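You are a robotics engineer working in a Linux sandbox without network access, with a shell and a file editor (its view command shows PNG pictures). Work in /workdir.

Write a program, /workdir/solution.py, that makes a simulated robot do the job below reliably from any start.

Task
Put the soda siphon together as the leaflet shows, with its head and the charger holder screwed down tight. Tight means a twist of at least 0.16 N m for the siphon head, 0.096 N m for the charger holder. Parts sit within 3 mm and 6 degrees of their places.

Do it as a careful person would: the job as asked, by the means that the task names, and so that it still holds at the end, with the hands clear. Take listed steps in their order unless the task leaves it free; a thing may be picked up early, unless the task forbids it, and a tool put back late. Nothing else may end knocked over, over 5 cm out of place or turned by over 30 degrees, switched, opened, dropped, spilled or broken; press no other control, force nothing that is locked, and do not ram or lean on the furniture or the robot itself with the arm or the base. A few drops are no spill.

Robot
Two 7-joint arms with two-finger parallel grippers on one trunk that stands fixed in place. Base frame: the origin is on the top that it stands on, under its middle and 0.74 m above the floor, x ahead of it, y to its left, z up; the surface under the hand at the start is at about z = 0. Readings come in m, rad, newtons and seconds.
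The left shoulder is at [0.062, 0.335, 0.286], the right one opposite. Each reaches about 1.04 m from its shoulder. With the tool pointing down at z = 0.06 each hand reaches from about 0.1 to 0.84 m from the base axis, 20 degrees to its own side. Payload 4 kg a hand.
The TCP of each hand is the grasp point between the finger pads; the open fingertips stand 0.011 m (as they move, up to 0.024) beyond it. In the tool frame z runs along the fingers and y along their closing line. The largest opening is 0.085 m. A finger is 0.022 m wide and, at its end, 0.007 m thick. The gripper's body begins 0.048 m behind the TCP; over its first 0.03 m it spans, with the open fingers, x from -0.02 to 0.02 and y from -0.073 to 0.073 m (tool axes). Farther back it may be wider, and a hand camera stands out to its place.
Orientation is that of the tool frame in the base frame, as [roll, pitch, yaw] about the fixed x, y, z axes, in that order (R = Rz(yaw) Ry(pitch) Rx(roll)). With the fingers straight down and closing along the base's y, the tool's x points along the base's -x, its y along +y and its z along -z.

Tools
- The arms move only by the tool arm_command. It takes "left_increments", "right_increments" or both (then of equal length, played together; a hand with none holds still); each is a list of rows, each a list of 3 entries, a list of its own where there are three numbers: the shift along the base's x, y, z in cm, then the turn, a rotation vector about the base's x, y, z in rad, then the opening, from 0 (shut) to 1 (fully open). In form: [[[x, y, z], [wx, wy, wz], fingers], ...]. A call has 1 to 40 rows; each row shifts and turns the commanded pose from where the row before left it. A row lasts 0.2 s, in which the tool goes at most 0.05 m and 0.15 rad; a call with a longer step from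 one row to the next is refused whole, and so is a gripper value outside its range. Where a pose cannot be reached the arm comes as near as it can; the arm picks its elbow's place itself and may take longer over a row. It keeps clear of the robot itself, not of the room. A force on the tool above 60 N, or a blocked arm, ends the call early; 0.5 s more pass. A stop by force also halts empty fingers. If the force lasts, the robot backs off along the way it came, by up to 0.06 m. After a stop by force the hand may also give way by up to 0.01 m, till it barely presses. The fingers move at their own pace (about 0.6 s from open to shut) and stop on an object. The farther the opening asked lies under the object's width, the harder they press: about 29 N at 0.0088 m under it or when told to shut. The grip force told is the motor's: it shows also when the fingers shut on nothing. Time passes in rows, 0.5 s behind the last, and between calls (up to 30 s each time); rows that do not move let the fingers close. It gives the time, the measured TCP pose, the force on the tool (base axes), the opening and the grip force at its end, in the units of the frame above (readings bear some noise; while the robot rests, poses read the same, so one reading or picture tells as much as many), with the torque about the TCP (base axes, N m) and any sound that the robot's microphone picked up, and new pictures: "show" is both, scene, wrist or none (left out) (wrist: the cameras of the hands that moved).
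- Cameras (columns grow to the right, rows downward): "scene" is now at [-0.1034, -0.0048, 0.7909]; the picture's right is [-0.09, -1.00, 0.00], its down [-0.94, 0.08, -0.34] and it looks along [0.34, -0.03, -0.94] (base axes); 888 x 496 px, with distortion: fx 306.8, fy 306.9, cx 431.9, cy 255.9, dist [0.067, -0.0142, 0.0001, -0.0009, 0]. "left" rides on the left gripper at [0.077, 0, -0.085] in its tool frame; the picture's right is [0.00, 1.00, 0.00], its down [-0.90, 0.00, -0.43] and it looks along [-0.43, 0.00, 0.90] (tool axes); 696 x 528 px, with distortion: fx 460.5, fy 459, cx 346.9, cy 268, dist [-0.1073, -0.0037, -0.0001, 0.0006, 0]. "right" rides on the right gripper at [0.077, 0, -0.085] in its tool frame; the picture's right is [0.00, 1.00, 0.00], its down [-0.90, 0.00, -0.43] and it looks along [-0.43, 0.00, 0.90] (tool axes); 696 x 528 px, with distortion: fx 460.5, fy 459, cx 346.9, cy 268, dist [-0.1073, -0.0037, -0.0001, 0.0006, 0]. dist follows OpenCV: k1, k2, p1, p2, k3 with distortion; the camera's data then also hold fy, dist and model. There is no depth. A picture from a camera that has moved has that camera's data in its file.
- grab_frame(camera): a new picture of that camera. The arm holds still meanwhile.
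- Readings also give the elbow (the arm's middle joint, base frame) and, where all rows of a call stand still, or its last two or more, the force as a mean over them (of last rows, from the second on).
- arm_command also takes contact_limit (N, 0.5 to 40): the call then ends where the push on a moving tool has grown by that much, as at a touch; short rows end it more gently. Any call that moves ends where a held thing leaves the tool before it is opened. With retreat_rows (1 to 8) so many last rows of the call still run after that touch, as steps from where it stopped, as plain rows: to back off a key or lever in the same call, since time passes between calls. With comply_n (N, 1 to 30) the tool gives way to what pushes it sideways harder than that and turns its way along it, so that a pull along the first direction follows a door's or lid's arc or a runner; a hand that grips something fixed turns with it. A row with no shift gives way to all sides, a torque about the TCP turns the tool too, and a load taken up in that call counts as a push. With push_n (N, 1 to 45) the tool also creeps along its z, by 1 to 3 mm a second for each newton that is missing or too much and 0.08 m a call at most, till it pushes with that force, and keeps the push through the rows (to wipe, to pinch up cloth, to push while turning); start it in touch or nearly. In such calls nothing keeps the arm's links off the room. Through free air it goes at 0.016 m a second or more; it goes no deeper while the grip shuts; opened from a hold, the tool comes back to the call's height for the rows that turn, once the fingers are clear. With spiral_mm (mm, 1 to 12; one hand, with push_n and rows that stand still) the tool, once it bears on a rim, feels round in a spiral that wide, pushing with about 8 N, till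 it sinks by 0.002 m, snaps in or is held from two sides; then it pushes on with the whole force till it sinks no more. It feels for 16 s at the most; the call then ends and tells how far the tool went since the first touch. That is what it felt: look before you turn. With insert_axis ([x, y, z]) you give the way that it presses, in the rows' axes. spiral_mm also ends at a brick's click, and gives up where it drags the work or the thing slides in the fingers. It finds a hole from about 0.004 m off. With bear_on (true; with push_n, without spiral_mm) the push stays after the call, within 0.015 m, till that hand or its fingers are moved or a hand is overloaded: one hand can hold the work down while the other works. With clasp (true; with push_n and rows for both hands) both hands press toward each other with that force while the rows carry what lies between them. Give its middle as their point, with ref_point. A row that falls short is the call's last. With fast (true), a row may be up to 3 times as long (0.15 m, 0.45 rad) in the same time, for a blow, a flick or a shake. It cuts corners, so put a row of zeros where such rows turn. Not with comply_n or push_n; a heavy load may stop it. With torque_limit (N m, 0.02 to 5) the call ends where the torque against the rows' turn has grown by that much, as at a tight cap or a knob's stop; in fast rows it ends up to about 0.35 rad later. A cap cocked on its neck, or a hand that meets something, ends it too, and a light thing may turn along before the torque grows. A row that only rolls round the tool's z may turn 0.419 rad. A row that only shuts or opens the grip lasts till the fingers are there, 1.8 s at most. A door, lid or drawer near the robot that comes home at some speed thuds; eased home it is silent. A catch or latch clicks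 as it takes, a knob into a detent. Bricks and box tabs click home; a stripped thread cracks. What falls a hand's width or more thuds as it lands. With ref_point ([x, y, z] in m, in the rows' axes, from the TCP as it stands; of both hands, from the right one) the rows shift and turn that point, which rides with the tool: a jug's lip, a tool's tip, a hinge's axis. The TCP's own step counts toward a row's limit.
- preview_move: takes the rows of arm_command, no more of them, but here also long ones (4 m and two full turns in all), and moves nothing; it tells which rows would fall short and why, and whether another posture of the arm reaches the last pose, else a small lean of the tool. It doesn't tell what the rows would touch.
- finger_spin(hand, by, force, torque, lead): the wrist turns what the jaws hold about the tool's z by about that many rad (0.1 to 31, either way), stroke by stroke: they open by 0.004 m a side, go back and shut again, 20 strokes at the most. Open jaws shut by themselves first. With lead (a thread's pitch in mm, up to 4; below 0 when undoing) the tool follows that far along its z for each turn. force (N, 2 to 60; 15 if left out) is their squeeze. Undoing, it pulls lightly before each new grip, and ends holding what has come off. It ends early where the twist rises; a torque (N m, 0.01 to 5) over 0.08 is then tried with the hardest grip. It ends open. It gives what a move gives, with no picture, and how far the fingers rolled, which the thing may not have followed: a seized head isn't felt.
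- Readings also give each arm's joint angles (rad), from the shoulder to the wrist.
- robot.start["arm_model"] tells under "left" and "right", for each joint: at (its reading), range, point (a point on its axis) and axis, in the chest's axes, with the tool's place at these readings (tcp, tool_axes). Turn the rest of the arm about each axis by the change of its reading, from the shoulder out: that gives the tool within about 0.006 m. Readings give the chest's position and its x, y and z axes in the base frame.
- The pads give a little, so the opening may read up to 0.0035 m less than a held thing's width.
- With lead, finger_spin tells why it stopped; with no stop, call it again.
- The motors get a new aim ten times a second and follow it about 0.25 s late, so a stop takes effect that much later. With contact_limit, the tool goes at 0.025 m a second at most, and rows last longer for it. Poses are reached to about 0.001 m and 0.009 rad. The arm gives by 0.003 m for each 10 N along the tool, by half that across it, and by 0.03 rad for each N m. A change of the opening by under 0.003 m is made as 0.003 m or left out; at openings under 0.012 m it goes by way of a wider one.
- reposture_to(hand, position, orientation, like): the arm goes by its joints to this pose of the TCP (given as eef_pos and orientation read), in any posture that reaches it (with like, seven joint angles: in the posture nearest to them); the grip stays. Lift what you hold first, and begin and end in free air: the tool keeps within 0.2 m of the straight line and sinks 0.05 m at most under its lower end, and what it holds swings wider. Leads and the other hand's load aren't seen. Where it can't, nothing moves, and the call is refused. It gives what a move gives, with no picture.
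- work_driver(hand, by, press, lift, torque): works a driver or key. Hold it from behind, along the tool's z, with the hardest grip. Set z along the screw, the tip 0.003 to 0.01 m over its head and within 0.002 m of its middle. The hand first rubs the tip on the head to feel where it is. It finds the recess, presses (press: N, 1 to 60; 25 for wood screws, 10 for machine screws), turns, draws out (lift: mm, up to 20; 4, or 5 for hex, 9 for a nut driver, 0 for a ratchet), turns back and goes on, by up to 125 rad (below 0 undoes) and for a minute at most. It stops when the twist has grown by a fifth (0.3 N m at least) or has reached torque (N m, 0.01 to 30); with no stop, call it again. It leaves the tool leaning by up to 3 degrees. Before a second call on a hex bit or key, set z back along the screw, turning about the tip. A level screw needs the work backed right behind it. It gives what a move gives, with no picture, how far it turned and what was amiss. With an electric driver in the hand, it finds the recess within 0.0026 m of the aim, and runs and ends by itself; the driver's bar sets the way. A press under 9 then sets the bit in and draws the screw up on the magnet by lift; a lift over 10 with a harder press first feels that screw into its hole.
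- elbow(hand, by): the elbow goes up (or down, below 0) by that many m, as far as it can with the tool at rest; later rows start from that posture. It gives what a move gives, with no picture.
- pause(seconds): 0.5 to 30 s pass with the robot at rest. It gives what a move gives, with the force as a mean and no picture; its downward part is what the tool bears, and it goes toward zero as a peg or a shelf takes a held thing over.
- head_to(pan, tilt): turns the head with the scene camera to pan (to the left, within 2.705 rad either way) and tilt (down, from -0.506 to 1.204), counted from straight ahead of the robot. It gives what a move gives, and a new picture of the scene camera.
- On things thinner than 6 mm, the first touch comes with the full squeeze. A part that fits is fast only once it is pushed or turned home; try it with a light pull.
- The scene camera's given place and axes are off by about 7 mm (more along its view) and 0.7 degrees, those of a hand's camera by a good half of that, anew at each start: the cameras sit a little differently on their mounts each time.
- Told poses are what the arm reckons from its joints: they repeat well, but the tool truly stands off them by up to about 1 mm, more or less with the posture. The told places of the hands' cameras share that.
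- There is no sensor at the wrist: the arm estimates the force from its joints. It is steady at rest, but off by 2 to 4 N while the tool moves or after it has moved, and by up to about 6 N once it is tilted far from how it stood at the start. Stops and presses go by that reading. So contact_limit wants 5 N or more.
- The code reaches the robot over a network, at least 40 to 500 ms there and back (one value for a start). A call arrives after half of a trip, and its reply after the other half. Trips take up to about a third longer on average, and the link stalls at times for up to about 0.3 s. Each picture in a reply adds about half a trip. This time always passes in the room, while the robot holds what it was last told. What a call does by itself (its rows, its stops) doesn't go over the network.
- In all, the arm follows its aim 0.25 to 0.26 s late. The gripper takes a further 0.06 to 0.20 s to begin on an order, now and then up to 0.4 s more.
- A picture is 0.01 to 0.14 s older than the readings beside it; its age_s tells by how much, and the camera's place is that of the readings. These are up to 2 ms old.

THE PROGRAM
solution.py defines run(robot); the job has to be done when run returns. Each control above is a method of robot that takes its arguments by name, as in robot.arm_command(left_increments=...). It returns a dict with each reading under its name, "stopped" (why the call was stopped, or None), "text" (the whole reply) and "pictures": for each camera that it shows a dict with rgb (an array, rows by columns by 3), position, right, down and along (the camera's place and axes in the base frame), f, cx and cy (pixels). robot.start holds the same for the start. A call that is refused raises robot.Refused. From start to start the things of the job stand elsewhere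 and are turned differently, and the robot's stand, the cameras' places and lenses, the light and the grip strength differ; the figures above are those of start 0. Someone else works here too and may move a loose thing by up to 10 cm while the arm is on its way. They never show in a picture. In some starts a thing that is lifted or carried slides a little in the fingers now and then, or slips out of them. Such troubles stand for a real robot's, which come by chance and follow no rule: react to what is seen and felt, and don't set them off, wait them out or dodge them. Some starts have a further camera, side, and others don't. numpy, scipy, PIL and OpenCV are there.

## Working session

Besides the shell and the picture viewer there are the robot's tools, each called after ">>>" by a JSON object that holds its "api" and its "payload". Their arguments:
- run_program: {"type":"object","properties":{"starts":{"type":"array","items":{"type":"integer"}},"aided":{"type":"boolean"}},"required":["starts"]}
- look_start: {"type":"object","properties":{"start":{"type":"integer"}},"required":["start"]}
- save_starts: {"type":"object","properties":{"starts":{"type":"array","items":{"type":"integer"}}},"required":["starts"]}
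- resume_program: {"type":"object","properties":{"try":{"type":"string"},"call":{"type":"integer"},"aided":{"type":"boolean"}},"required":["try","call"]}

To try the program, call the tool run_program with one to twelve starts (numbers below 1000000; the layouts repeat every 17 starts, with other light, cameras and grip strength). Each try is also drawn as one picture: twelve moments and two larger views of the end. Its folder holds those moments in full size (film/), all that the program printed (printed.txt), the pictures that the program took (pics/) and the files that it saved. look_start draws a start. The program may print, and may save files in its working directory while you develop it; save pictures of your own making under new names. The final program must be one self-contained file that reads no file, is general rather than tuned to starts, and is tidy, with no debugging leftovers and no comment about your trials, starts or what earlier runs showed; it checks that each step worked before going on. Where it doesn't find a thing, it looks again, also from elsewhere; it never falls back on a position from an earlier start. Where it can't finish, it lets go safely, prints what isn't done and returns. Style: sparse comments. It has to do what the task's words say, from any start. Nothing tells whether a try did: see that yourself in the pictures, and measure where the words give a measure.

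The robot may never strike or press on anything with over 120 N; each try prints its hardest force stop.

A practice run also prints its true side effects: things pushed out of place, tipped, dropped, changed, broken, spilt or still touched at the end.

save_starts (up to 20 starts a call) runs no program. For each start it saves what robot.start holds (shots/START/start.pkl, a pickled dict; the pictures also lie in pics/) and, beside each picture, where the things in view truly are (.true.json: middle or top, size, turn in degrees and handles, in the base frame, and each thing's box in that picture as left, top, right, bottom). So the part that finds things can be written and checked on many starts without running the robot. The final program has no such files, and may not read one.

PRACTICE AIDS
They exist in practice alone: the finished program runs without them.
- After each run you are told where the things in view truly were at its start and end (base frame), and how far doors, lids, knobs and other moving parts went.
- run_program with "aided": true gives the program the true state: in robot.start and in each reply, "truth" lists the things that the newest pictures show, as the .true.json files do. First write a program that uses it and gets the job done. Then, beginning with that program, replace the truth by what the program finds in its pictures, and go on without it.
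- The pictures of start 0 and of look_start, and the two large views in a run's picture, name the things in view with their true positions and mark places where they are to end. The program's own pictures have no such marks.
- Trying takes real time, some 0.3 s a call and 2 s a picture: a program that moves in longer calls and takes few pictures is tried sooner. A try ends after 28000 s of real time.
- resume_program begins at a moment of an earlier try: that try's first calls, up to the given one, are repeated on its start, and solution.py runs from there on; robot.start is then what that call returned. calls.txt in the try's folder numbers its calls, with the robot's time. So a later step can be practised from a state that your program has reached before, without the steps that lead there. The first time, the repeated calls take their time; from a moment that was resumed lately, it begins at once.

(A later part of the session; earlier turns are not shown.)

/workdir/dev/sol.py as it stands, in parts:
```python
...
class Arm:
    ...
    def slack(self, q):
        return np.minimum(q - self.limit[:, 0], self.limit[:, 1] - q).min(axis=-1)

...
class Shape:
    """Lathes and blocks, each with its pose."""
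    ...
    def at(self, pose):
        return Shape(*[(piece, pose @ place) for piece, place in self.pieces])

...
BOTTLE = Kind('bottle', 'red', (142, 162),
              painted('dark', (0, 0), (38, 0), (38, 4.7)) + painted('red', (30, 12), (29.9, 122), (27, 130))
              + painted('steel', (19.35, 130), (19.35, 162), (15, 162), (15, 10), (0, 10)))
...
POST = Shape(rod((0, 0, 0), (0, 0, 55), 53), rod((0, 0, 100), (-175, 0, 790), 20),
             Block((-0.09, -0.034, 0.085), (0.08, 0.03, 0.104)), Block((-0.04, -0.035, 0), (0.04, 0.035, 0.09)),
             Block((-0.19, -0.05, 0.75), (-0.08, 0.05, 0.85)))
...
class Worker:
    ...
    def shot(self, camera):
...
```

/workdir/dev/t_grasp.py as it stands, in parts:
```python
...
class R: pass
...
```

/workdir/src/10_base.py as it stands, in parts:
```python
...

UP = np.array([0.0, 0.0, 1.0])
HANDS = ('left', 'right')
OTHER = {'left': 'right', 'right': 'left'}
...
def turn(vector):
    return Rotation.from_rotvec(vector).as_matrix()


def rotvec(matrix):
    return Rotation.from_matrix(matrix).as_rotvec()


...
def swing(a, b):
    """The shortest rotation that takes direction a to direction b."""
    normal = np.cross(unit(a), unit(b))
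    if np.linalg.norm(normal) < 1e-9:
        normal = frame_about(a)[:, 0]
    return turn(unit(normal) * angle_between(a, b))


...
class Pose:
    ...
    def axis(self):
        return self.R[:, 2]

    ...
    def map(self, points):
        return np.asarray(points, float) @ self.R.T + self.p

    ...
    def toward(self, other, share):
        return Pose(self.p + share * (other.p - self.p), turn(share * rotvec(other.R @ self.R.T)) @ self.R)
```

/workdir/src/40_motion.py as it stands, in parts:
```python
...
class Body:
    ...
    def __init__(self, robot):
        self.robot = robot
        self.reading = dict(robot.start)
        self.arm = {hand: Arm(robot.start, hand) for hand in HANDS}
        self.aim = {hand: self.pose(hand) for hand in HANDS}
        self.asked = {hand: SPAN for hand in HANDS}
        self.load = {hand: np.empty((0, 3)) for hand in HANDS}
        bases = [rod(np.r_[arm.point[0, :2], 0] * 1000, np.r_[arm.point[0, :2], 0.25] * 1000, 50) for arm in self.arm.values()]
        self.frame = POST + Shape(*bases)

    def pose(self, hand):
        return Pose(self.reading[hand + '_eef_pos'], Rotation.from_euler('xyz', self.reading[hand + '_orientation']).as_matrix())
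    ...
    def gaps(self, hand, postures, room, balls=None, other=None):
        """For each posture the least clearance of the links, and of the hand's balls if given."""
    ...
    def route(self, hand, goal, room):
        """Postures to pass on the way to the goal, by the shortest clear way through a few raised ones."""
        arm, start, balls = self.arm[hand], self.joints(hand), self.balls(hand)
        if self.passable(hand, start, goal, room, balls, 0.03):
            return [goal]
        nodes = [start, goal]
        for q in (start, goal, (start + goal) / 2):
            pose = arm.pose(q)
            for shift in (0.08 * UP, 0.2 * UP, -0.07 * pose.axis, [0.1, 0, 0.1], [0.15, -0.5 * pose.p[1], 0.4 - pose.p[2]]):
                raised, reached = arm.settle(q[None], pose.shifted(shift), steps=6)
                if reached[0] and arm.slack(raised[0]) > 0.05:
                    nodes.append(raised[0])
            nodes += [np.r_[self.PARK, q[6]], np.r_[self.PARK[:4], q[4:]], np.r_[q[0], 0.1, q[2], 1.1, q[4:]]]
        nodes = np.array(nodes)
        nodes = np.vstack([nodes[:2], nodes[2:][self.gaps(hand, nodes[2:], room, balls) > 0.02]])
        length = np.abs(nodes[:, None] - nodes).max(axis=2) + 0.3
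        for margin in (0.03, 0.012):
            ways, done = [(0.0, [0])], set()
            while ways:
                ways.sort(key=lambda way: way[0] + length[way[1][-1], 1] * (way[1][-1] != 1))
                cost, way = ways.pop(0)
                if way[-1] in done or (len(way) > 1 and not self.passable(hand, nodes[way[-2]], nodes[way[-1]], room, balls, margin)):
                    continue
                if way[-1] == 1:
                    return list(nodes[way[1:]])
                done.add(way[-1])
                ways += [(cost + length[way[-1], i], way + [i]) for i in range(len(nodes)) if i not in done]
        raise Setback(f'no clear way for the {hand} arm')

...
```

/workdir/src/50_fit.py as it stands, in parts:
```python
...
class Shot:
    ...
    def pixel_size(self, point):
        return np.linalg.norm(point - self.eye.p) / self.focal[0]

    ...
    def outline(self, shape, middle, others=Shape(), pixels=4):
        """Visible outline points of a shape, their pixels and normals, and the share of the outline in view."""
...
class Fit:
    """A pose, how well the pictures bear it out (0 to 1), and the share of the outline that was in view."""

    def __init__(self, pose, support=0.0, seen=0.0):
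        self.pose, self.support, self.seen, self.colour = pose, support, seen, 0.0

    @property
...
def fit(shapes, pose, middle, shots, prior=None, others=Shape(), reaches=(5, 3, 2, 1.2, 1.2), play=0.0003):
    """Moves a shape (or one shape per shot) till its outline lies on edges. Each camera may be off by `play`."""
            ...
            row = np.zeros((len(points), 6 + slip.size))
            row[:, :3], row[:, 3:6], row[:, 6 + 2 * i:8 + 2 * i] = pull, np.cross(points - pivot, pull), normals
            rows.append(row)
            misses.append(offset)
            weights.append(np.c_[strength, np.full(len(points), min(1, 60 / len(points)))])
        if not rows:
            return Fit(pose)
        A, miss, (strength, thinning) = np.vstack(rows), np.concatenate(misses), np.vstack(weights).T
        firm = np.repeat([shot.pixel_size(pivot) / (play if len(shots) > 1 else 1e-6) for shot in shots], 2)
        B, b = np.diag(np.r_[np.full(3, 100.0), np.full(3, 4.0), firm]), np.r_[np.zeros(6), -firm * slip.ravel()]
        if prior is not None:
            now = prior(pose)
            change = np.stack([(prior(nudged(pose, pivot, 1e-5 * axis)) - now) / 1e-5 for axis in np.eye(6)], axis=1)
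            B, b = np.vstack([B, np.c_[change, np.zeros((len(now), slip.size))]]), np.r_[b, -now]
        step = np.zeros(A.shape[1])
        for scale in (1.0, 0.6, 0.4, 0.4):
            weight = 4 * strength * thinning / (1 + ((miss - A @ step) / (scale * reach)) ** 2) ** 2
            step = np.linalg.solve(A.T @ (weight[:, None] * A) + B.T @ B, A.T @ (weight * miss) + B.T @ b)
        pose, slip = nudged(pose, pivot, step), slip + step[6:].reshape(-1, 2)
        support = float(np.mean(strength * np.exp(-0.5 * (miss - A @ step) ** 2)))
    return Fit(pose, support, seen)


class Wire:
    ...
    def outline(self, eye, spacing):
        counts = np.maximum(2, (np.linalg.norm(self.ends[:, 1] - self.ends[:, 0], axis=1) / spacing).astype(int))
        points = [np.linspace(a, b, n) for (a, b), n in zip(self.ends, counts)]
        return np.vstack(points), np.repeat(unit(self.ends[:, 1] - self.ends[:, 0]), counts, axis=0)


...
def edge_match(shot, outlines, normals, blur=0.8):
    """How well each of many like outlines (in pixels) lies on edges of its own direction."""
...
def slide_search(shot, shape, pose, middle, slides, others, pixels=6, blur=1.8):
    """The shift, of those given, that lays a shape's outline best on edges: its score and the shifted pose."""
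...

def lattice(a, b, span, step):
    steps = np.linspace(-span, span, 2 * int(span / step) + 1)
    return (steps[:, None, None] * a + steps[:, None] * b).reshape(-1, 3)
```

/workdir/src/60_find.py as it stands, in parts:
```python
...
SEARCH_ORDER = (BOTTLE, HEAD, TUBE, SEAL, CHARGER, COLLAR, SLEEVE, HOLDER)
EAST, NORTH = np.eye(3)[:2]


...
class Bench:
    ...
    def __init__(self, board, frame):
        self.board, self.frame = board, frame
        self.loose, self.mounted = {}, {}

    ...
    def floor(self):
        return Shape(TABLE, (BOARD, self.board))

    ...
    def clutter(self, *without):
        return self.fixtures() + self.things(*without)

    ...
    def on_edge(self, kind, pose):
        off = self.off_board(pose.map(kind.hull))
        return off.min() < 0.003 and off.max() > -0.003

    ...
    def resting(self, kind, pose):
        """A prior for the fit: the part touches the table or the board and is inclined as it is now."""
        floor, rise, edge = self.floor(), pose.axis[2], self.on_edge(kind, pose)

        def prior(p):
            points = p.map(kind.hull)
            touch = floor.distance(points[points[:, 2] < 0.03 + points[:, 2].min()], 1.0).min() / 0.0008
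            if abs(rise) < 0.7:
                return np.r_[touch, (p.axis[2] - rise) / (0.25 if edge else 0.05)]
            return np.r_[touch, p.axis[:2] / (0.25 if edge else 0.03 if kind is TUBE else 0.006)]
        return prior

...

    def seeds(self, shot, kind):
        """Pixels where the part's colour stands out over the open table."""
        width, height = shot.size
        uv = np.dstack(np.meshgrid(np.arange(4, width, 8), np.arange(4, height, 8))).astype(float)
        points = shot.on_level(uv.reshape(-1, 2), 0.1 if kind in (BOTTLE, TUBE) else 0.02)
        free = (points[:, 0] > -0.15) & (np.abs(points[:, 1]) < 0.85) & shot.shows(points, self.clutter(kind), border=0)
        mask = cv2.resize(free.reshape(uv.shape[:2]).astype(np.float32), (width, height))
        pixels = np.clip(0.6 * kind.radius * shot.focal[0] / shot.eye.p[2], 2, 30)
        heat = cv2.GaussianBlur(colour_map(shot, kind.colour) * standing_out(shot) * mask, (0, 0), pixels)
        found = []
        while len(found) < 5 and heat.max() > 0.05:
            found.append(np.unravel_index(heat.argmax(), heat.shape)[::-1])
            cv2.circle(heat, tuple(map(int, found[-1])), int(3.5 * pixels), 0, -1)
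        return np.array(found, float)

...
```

```bash
cd /workdir && cat runs/017_start10/printed.txt | cut -c1-260 | sed 's/.stopped.: None, //; s/.eef_pos.*orientation//' 
```

```text
0.0521 24.7
{'clock': 606.8, ': [-3.14, 0.002, -2.159], 'contact_force': [1.5, 0.2, 1.3], 'moment': [-0.09, 0.07, 0.47], 'opening': 0.0521, 'finger_force': 24.7, 'arm_model': {'left': {'at': [0.47019, 0.432
[-0.01, 0.51, -0.21] []
TRUTH [('bottle', [0.306, 0.068, 0.09], 152.0, 0, [0.009, 0.171]), ('head', [0.307, 0.071, 0.194], 57.0, 0, [0.155, 0.233])]
{'clock': 608.6, ': [-3.14, 0.0, -2.197], 'contact_force': [1.6, -1.3, 1.8], 'moment': [-0.06, 0.28, 0.47], 'opening': 0.0521, 'finger_force': 24.4, 'arm_model': {'left': {'at': [0.47019, 0.4328
[-0.22, 0.37, -0.04] []
TRUTH [('bottle', [0.306, 0.068, 0.09], 152.0, 0, [0.009, 0.171]), ('head', [0.308, 0.071, 0.194], 57.0, 0, [0.155, 0.233])]
{'clock': 610.4, ': [-3.14, 0.0, -2.238], 'contact_force': [1.3, -0.4, 1.9], 'moment': [-0.03, 0.02, 0.34], 'opening': 0.0517, 'finger_force': 25.1, 'arm_model': {'left': {'at': [0.47019, 0.43284
[0.0, 0.53, -0.17] []
TRUTH [('bottle', [0.306, 0.068, 0.09], 152.0, 0, [0.009, 0.171]), ('head', [0.308, 0.071, 0.194], 58.0, 0, [0.155, 0.233])]
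{'clock': 612.1, ': [-3.14, -0.002, -2.276], 'contact_force': [1.2, -1.8, 2.0], 'moment': [0.07, 0.27, 0.31], 'opening': 0.0517, 'finger_force': 24.4, 'arm_model': {'left': {'at': [0.47019, 0.432
[-0.25, 0.35, 0.06] []
TRUTH [('bottle', [0.306, 0.068, 0.09], 152.0, 0, [0.009, 0.171]), ('head', [0.308, 0.071, 0.194], 58.0, 0, [0.155, 0.233])]
{'clock': 613.8, ': [3.141, 0.0, -2.323], 'contact_force': [2.9, 0.6, 0.5], 'moment': [0.07, 0.19, 0.2], 'opening': 0.0512, 'finger_force': 25.1, 'arm_model': {'left': {'at': [0.47019, 0.43284, 
[-0.21, 0.38, 0.16] []
TRUTH [('bottle', [0.306, 0.068, 0.09], 152.0, 0, [0.009, 0.171]), ('head', [0.307, 0.071, 0.194], 58.0, 0, [0.155, 0.233])]
{'clock': 615.6, ': [-3.14, 0.0, -2.354], 'contact_force': [1.6, 0.4, 0.6], 'moment': [-0.18, 0.15, 0.4], 'opening': 0.0508, 'finger_force': 24.8, 'arm_model': {'left': {'at': [0.47019, 0.43284, 
[-0.01, 0.43, 0.2] []
TRUTH [('bottle', [0.306, 0.068, 0.09], 152.0, 0, [0.009, 0.171]), ('head', [0.308, 0.071, 0.194], 57.0, 0, [0.155, 0.233])]
{'clock': 617.4, ': [-3.14, 0.0, -2.388], 'contact_force': [0.7, -0.1, 0.9], 'moment': [-0.11, -0.01, 0.66], 'opening': 0.0512, 'finger_force': 25.0, 'arm_model': {'left': {'at': [0.47019, 0.432
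[-0.08, 0.62, -0.22] []
TRUTH [('bottle', [0.306, 0.068, 0.09], 151.0, 0, [0.009, 0.171]), ('head', [0.308, 0.071, 0.194], 57.0, 0, [0.155, 0.233])]
{'clock': 619.1, ': [-3.14, -0.002, -2.424], 'contact_force': [1.1, -0.3, 1.4], 'moment': [-0.06, -0.02, 1.09], 'opening': 0.0512, 'finger_force': 25.0, 'arm_model': {'left': {'at': [0.47019, 0.4
[-0.21, 0.47, -0.59] []
TRUTH [('bottle', [0.305, 0.068, 0.09], 151.0, 0, [0.009, 0.171]), ('head', [0.307, 0.071, 0.194], 56.0, 0, [0.155, 0.233])]
{'clock': 620.9, ': [3.142, -0.002, -2.468], 'contact_force': [1.6, -0.6, 2.4], 'moment': [0.1, 0.23, 0.84], 'opening': 0.0517, 'finger_force': 25.0, 'arm_model': {'left': {'at': [0.47019, 0.4328
[-0.47, 0.3, -0.47] []
TRUTH [('bottle', [0.305, 0.068, 0.09], 151.0, 0, [0.009, 0.171]), ('head', [0.307, 0.071, 0.194], 56.0, 0, [0.155, 0.233])]
{'clock': 622.6, ': [3.141, 0.0, -2.505], 'contact_force': [1.8, -1.2, 1.6], 'moment': [0.08, 0.21, 0.63], 'opening': 0.0517, 'finger_force': 25.0, 'arm_model': {'left': {'at': [0.47019, 0.43284
[-0.06, 0.65, -0.22] []
TRUTH [('bottle', [0.306, 0.069, 0.09], 151.0, 0, [0.009, 0.171]), ('head', [0.307, 0.071, 0.194], 56.0, 0, [0.155, 0.233])]
{'clock': 624.4, ': [-3.142, -0.003, -2.552], 'contact_force': [-0.5, -1.9, 1.9], 'moment': [0.1, 0.22, 0.65], 'opening': 0.0517, 'finger_force': 25.1, 'arm_model': {'left': {'at': [0.47019, 0.4
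[-0.23, 0.49, -0.36] []
TRUTH [('bottle', [0.306, 0.069, 0.09], 151.0, 0, [0.009, 0.171]), ('head', [0.308, 0.071, 0.194], 56.0, 0, [0.155, 0.233])]
{'clock': 626.1, ': [3.142, 0.0, -2.595], 'contact_force': [1.5, 0.4, 0.5], 'moment': [-0.12, -0.02, 0.5], 'opening': 0.0517, 'finger_force': 25.0, 'arm_model': {'left': {'at': [0.47019, 0.43284
[-0.15, 0.44, -0.41] []
TRUTH [('bottle', [0.306, 0.069, 0.09], 151.0, 0, [0.009, 0.171]), ('head', [0.307, 0.071, 0.194], 57.0, 0, [0.155, 0.233])]
TRUTH [('bottle', [0.306, 0.068, 0.09], 152.0, 0, [0.009, 0.171]), ('head', [0.308, 0.071, 0.194], 58.0, 0, [0.155, 0.233])]
```

```bash
cd /workdir && cp -r src src_v1 && python3 - <<'EOF'
import re
def sub(path, a, b, n=1):
    s=open(path).read(); assert s.count(a)>=1,(path,a); assert n!=1 or s.count(a)==1,(path,a,s.count(a)); open(path,'w').write(s.replace(a,b))
f='src/50_fit.py'
sub(f,'''    def __init__(self, pose, support=0.0, seen=0.0):
        self.pose, self.support, self.seen, self.colour = pose, support, seen, 0.0
''','''    def __init__(self, pose, support=0.0, seen=0.0, slip=()):
        self.pose, self.support, self.seen, self.slip, self.colour = pose, support, seen, slip, 0.0
''')
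sub(f,'''        firm = np.repeat([shot.pixel_size(pivot) / (play if len(shots) > 1 else 1e-6) for shot in shots], 2)
''','''        firm = np.repeat(np.array([shot.pixel_size(pivot) for shot in shots]) / (play if len(shots) > 1 else 1e-6), 2)
''')
sub(f,'    return Fit(pose, support, seen)\n','    return Fit(pose, support, seen, slip)\n')
sub(f,'''def lattice(a, b, span, step):''','''def register(shot, shape, middle, others, span):
    """Shifts a picture, by up to `span` at the shape, so that its edges lie on the shape's outline."""
    _, uv, normals, _ = shot.outline(shape, middle, others, 6)
    if len(uv) > 20:
        shifts = lattice(EAST, NORTH, span / shot.pixel_size(middle), 1.0)[:, :2]
        shot.centre = shot.centre + shifts[edge_match(shot, uv + shifts[:, None], normals, 1.2).argmax()]


def near(pose, point, shift, tilt):
    """A prior for the fit: a point of the shape and its axes stay about where they are."""
    return lambda p: np.r_[(p.map(point) - pose.map(point)) / shift, rotvec(p.R @ pose.R.T) / tilt]


def lattice(a, b, span, step):''')
sub('src/10_base.py',"UP = np.array([0.0, 0.0, 1.0])\n","EAST, NORTH, UP = np.eye(3)\n")
sub('src/60_find.py',"EAST, NORTH = np.eye(3)[:2]\n","")
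sub('src/10_base.py','''        return Pose(self.p + share * (other.p - self.p), turn(share * rotvec(other.R @ self.R.T)) @ self.R)
''','''        return Pose(self.p + share * (other.p - self.p), turn(share * rotvec(other.R @ self.R.T)) @ self.R)

    def spun_like(self, other):
        """Turned about its own axis to agree with another pose."""
        return Pose(self.p, swing(other.axis, self.axis) @ other.R)
''')
f='src/60_find.py'
sub(f,'''        floor, rise, edge = self.floor(), pose.axis[2], self.on_edge(kind, pose)
''','''        floor, rise, edge = self.floor(), pose.axis[2], self.on_edge(kind, pose)
        if pose.map(kind.hull)[:, 2].min() > 0.03:
            return near(pose, kind.body.middle, 0.003, 0.1)
''')
sub(f,'''    def seeds(self, shot, kind):''','''    def locate(self, shots):
        """Fits the bottle with all that is on it to close pictures, and shifts the later ones to agree with the first."""
        before, shape, others, top = self.loose[BOTTLE], self.shape(BOTTLE), self.clutter(BOTTLE), BOTTLE.height * UP

        def standing(pose):
            return np.r_[(pose.map(top) - before.map(top)) / [0.004, 0.004, 0.001], pose.axis[:2] / 0.005]
        slid = slide_search(shots[0], shape, before, top, lattice(EAST, NORTH, 0.007, 0.0005), others, blur=1.2)[1]
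        found = max((fit(shape, start, top, shots[:1], standing, others) for start in (before, slid)), key=lambda found: found.support)
        if len(shots) > 1:
            start = found.pose if found.support > 0.3 else before
            register(shots[1], shape.at(start), start.map(top), others, 0.006)
            found = fit(shape, start, top, shots, standing, others, (3, 2, 1.2, 1.2), np.array([1e-6, 0.002]))
            shots[1].centre = shots[1].centre + (found.slip[1] if found.seen else 0)
        if found.support > 0.3:
            self.loose[BOTTLE] = found.pose
        return found.support > 0.3

    def inspect(self, kind, shots, rises=(0,), spins=(0,), play=0.001, tilt=0.02):
        """Fits a part that is on the bottle, trying it at several heights and turns."""
        pose, others, middle = self.pose(kind), self.clutter(kind), kind.body.middle
        starts = [(pose @ Pose(rise * UP, turn(spin * UP))) for rise in rises for spin in spins]
        if len(starts) > 3:
            starts.sort(key=lambda start: -sum(slide_search(shot, kind.shape, start, middle, np.zeros((1, 3)), others, 4, 2.5)[0] for shot in shots))
        fits = [fit(kind.shape, start, middle, shots, near(start, middle, [play, play, 0.003], [tilt, tilt, 0.2]), others, play=1e-5)
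                for start in starts[:5]]
        return max(fits, key=lambda found: found.support)

    def seeds(self, shot, kind):''')

f='src/40_motion.py'
sub(f,'''            nodes += [np.r_[self.PARK, q[6]], np.r_[self.PARK[:4], q[4:]], np.r_[q[0], 0.1, q[2], 1.1, q[4:]]]
        nodes = np.array(nodes)
        nodes = np.vstack([nodes[:2], nodes[2:][self.gaps(hand, nodes[2:], room, balls) > 0.02]])
        length = np.abs(nodes[:, None] - nodes).max(axis=2) + 0.3
        for margin in (0.03, 0.012):
            ways, done = [(0.0, [0])], set()
''','''            nodes += [np.r_[self.PARK, q[6]], np.r_[self.PARK[:4], q[4:]], np.r_[q[0], 0.1, q[2], 1.1, q[4:]]]
        for margin, extra in ((0.03, 0), (0.02, 30), (0.012, 60), (0.008, 120)):
            around = np.array(nodes)[self.random.integers(len(nodes), size=extra)]
            nodes = np.vstack([nodes, around + self.random.normal(size=(extra, 7)) * [0.35, 0.25, 0.35, 0.25, 0.5, 0.4, 0.5]])
            nodes = np.vstack([nodes[:2], nodes[2:][(self.gaps(hand, nodes[2:], room, balls) > 0.02) & (arm.slack(nodes[2:]) > 0.05)]])
            length = np.abs(nodes[:, None] - nodes).max(axis=2) + 0.3
            ways, done = [(0.0, [0])], set()
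''')
sub(f,'''        self.frame = POST + Shape(*bases)
''','''        self.frame = POST + Shape(*bases)
        self.random = np.random.default_rng(0)
''')
EOF
sed -n 1,60p dev/t_grasp.py; ls data/4 | head -30
```

```text
from vis import *
from multiprocessing import Pool
P=loadposes(); BP=L('boards.pkl')
class R: pass
def one(s):
    r=R(); r.start=L(f'../shots/{s}/start.pkl'); b=Body(r); B=Bench(Pose(*BP[s]),b.frame)
    for k in KINDS:
        if (s,k.name) in P:
            p=P[s,k.name]; B.loose[k]=p.shifted(-UP*B.floor().distance(p.map(k.hull),1).min())
    row=[]
    for k in list(B.loose):
        t0=time.time(); p=B.loose[k]; G=ranked_grasps(B,k,list(grasps(k,p)),p)
        t1=time.time()
        o,q=b.choose([(c,h,g.way(p),g) for c,g in G for h in HANDS],B.room())
        row.append(f'{k.name[:4]} '+(f'{o[1][0]} {np.degrees(o[3].lean):.0f} c{o[0]:.1f}' if o else f'NONE({len(G)})')+f' {time.time()-t0:.1f}s')
        del B.loose[k]
    print(s,' | '.join(row),flush=True)
with Pool(2) as p: p.map(one,range(17),1)
bottle0.pkl
bottle1.pkl
charger0.pkl
charger1.pkl
collar0.pkl
collar1.pkl
finger_left0.pkl
finger_left40.pkl
finger_left85.pkl
finger_right0.pkl
finger_right40.pkl
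finger_right85.pkl
head0.pkl
head1.pkl
holder0.pkl
holder1.pkl
scene.pkl
seal0.pkl
seal1.pkl
sleeve0.pkl
sleeve1.pkl
survey_left0.pkl
survey_left1.pkl
survey_right0.pkl
survey_right1.pkl
tube0.pkl
tube1.pkl
```

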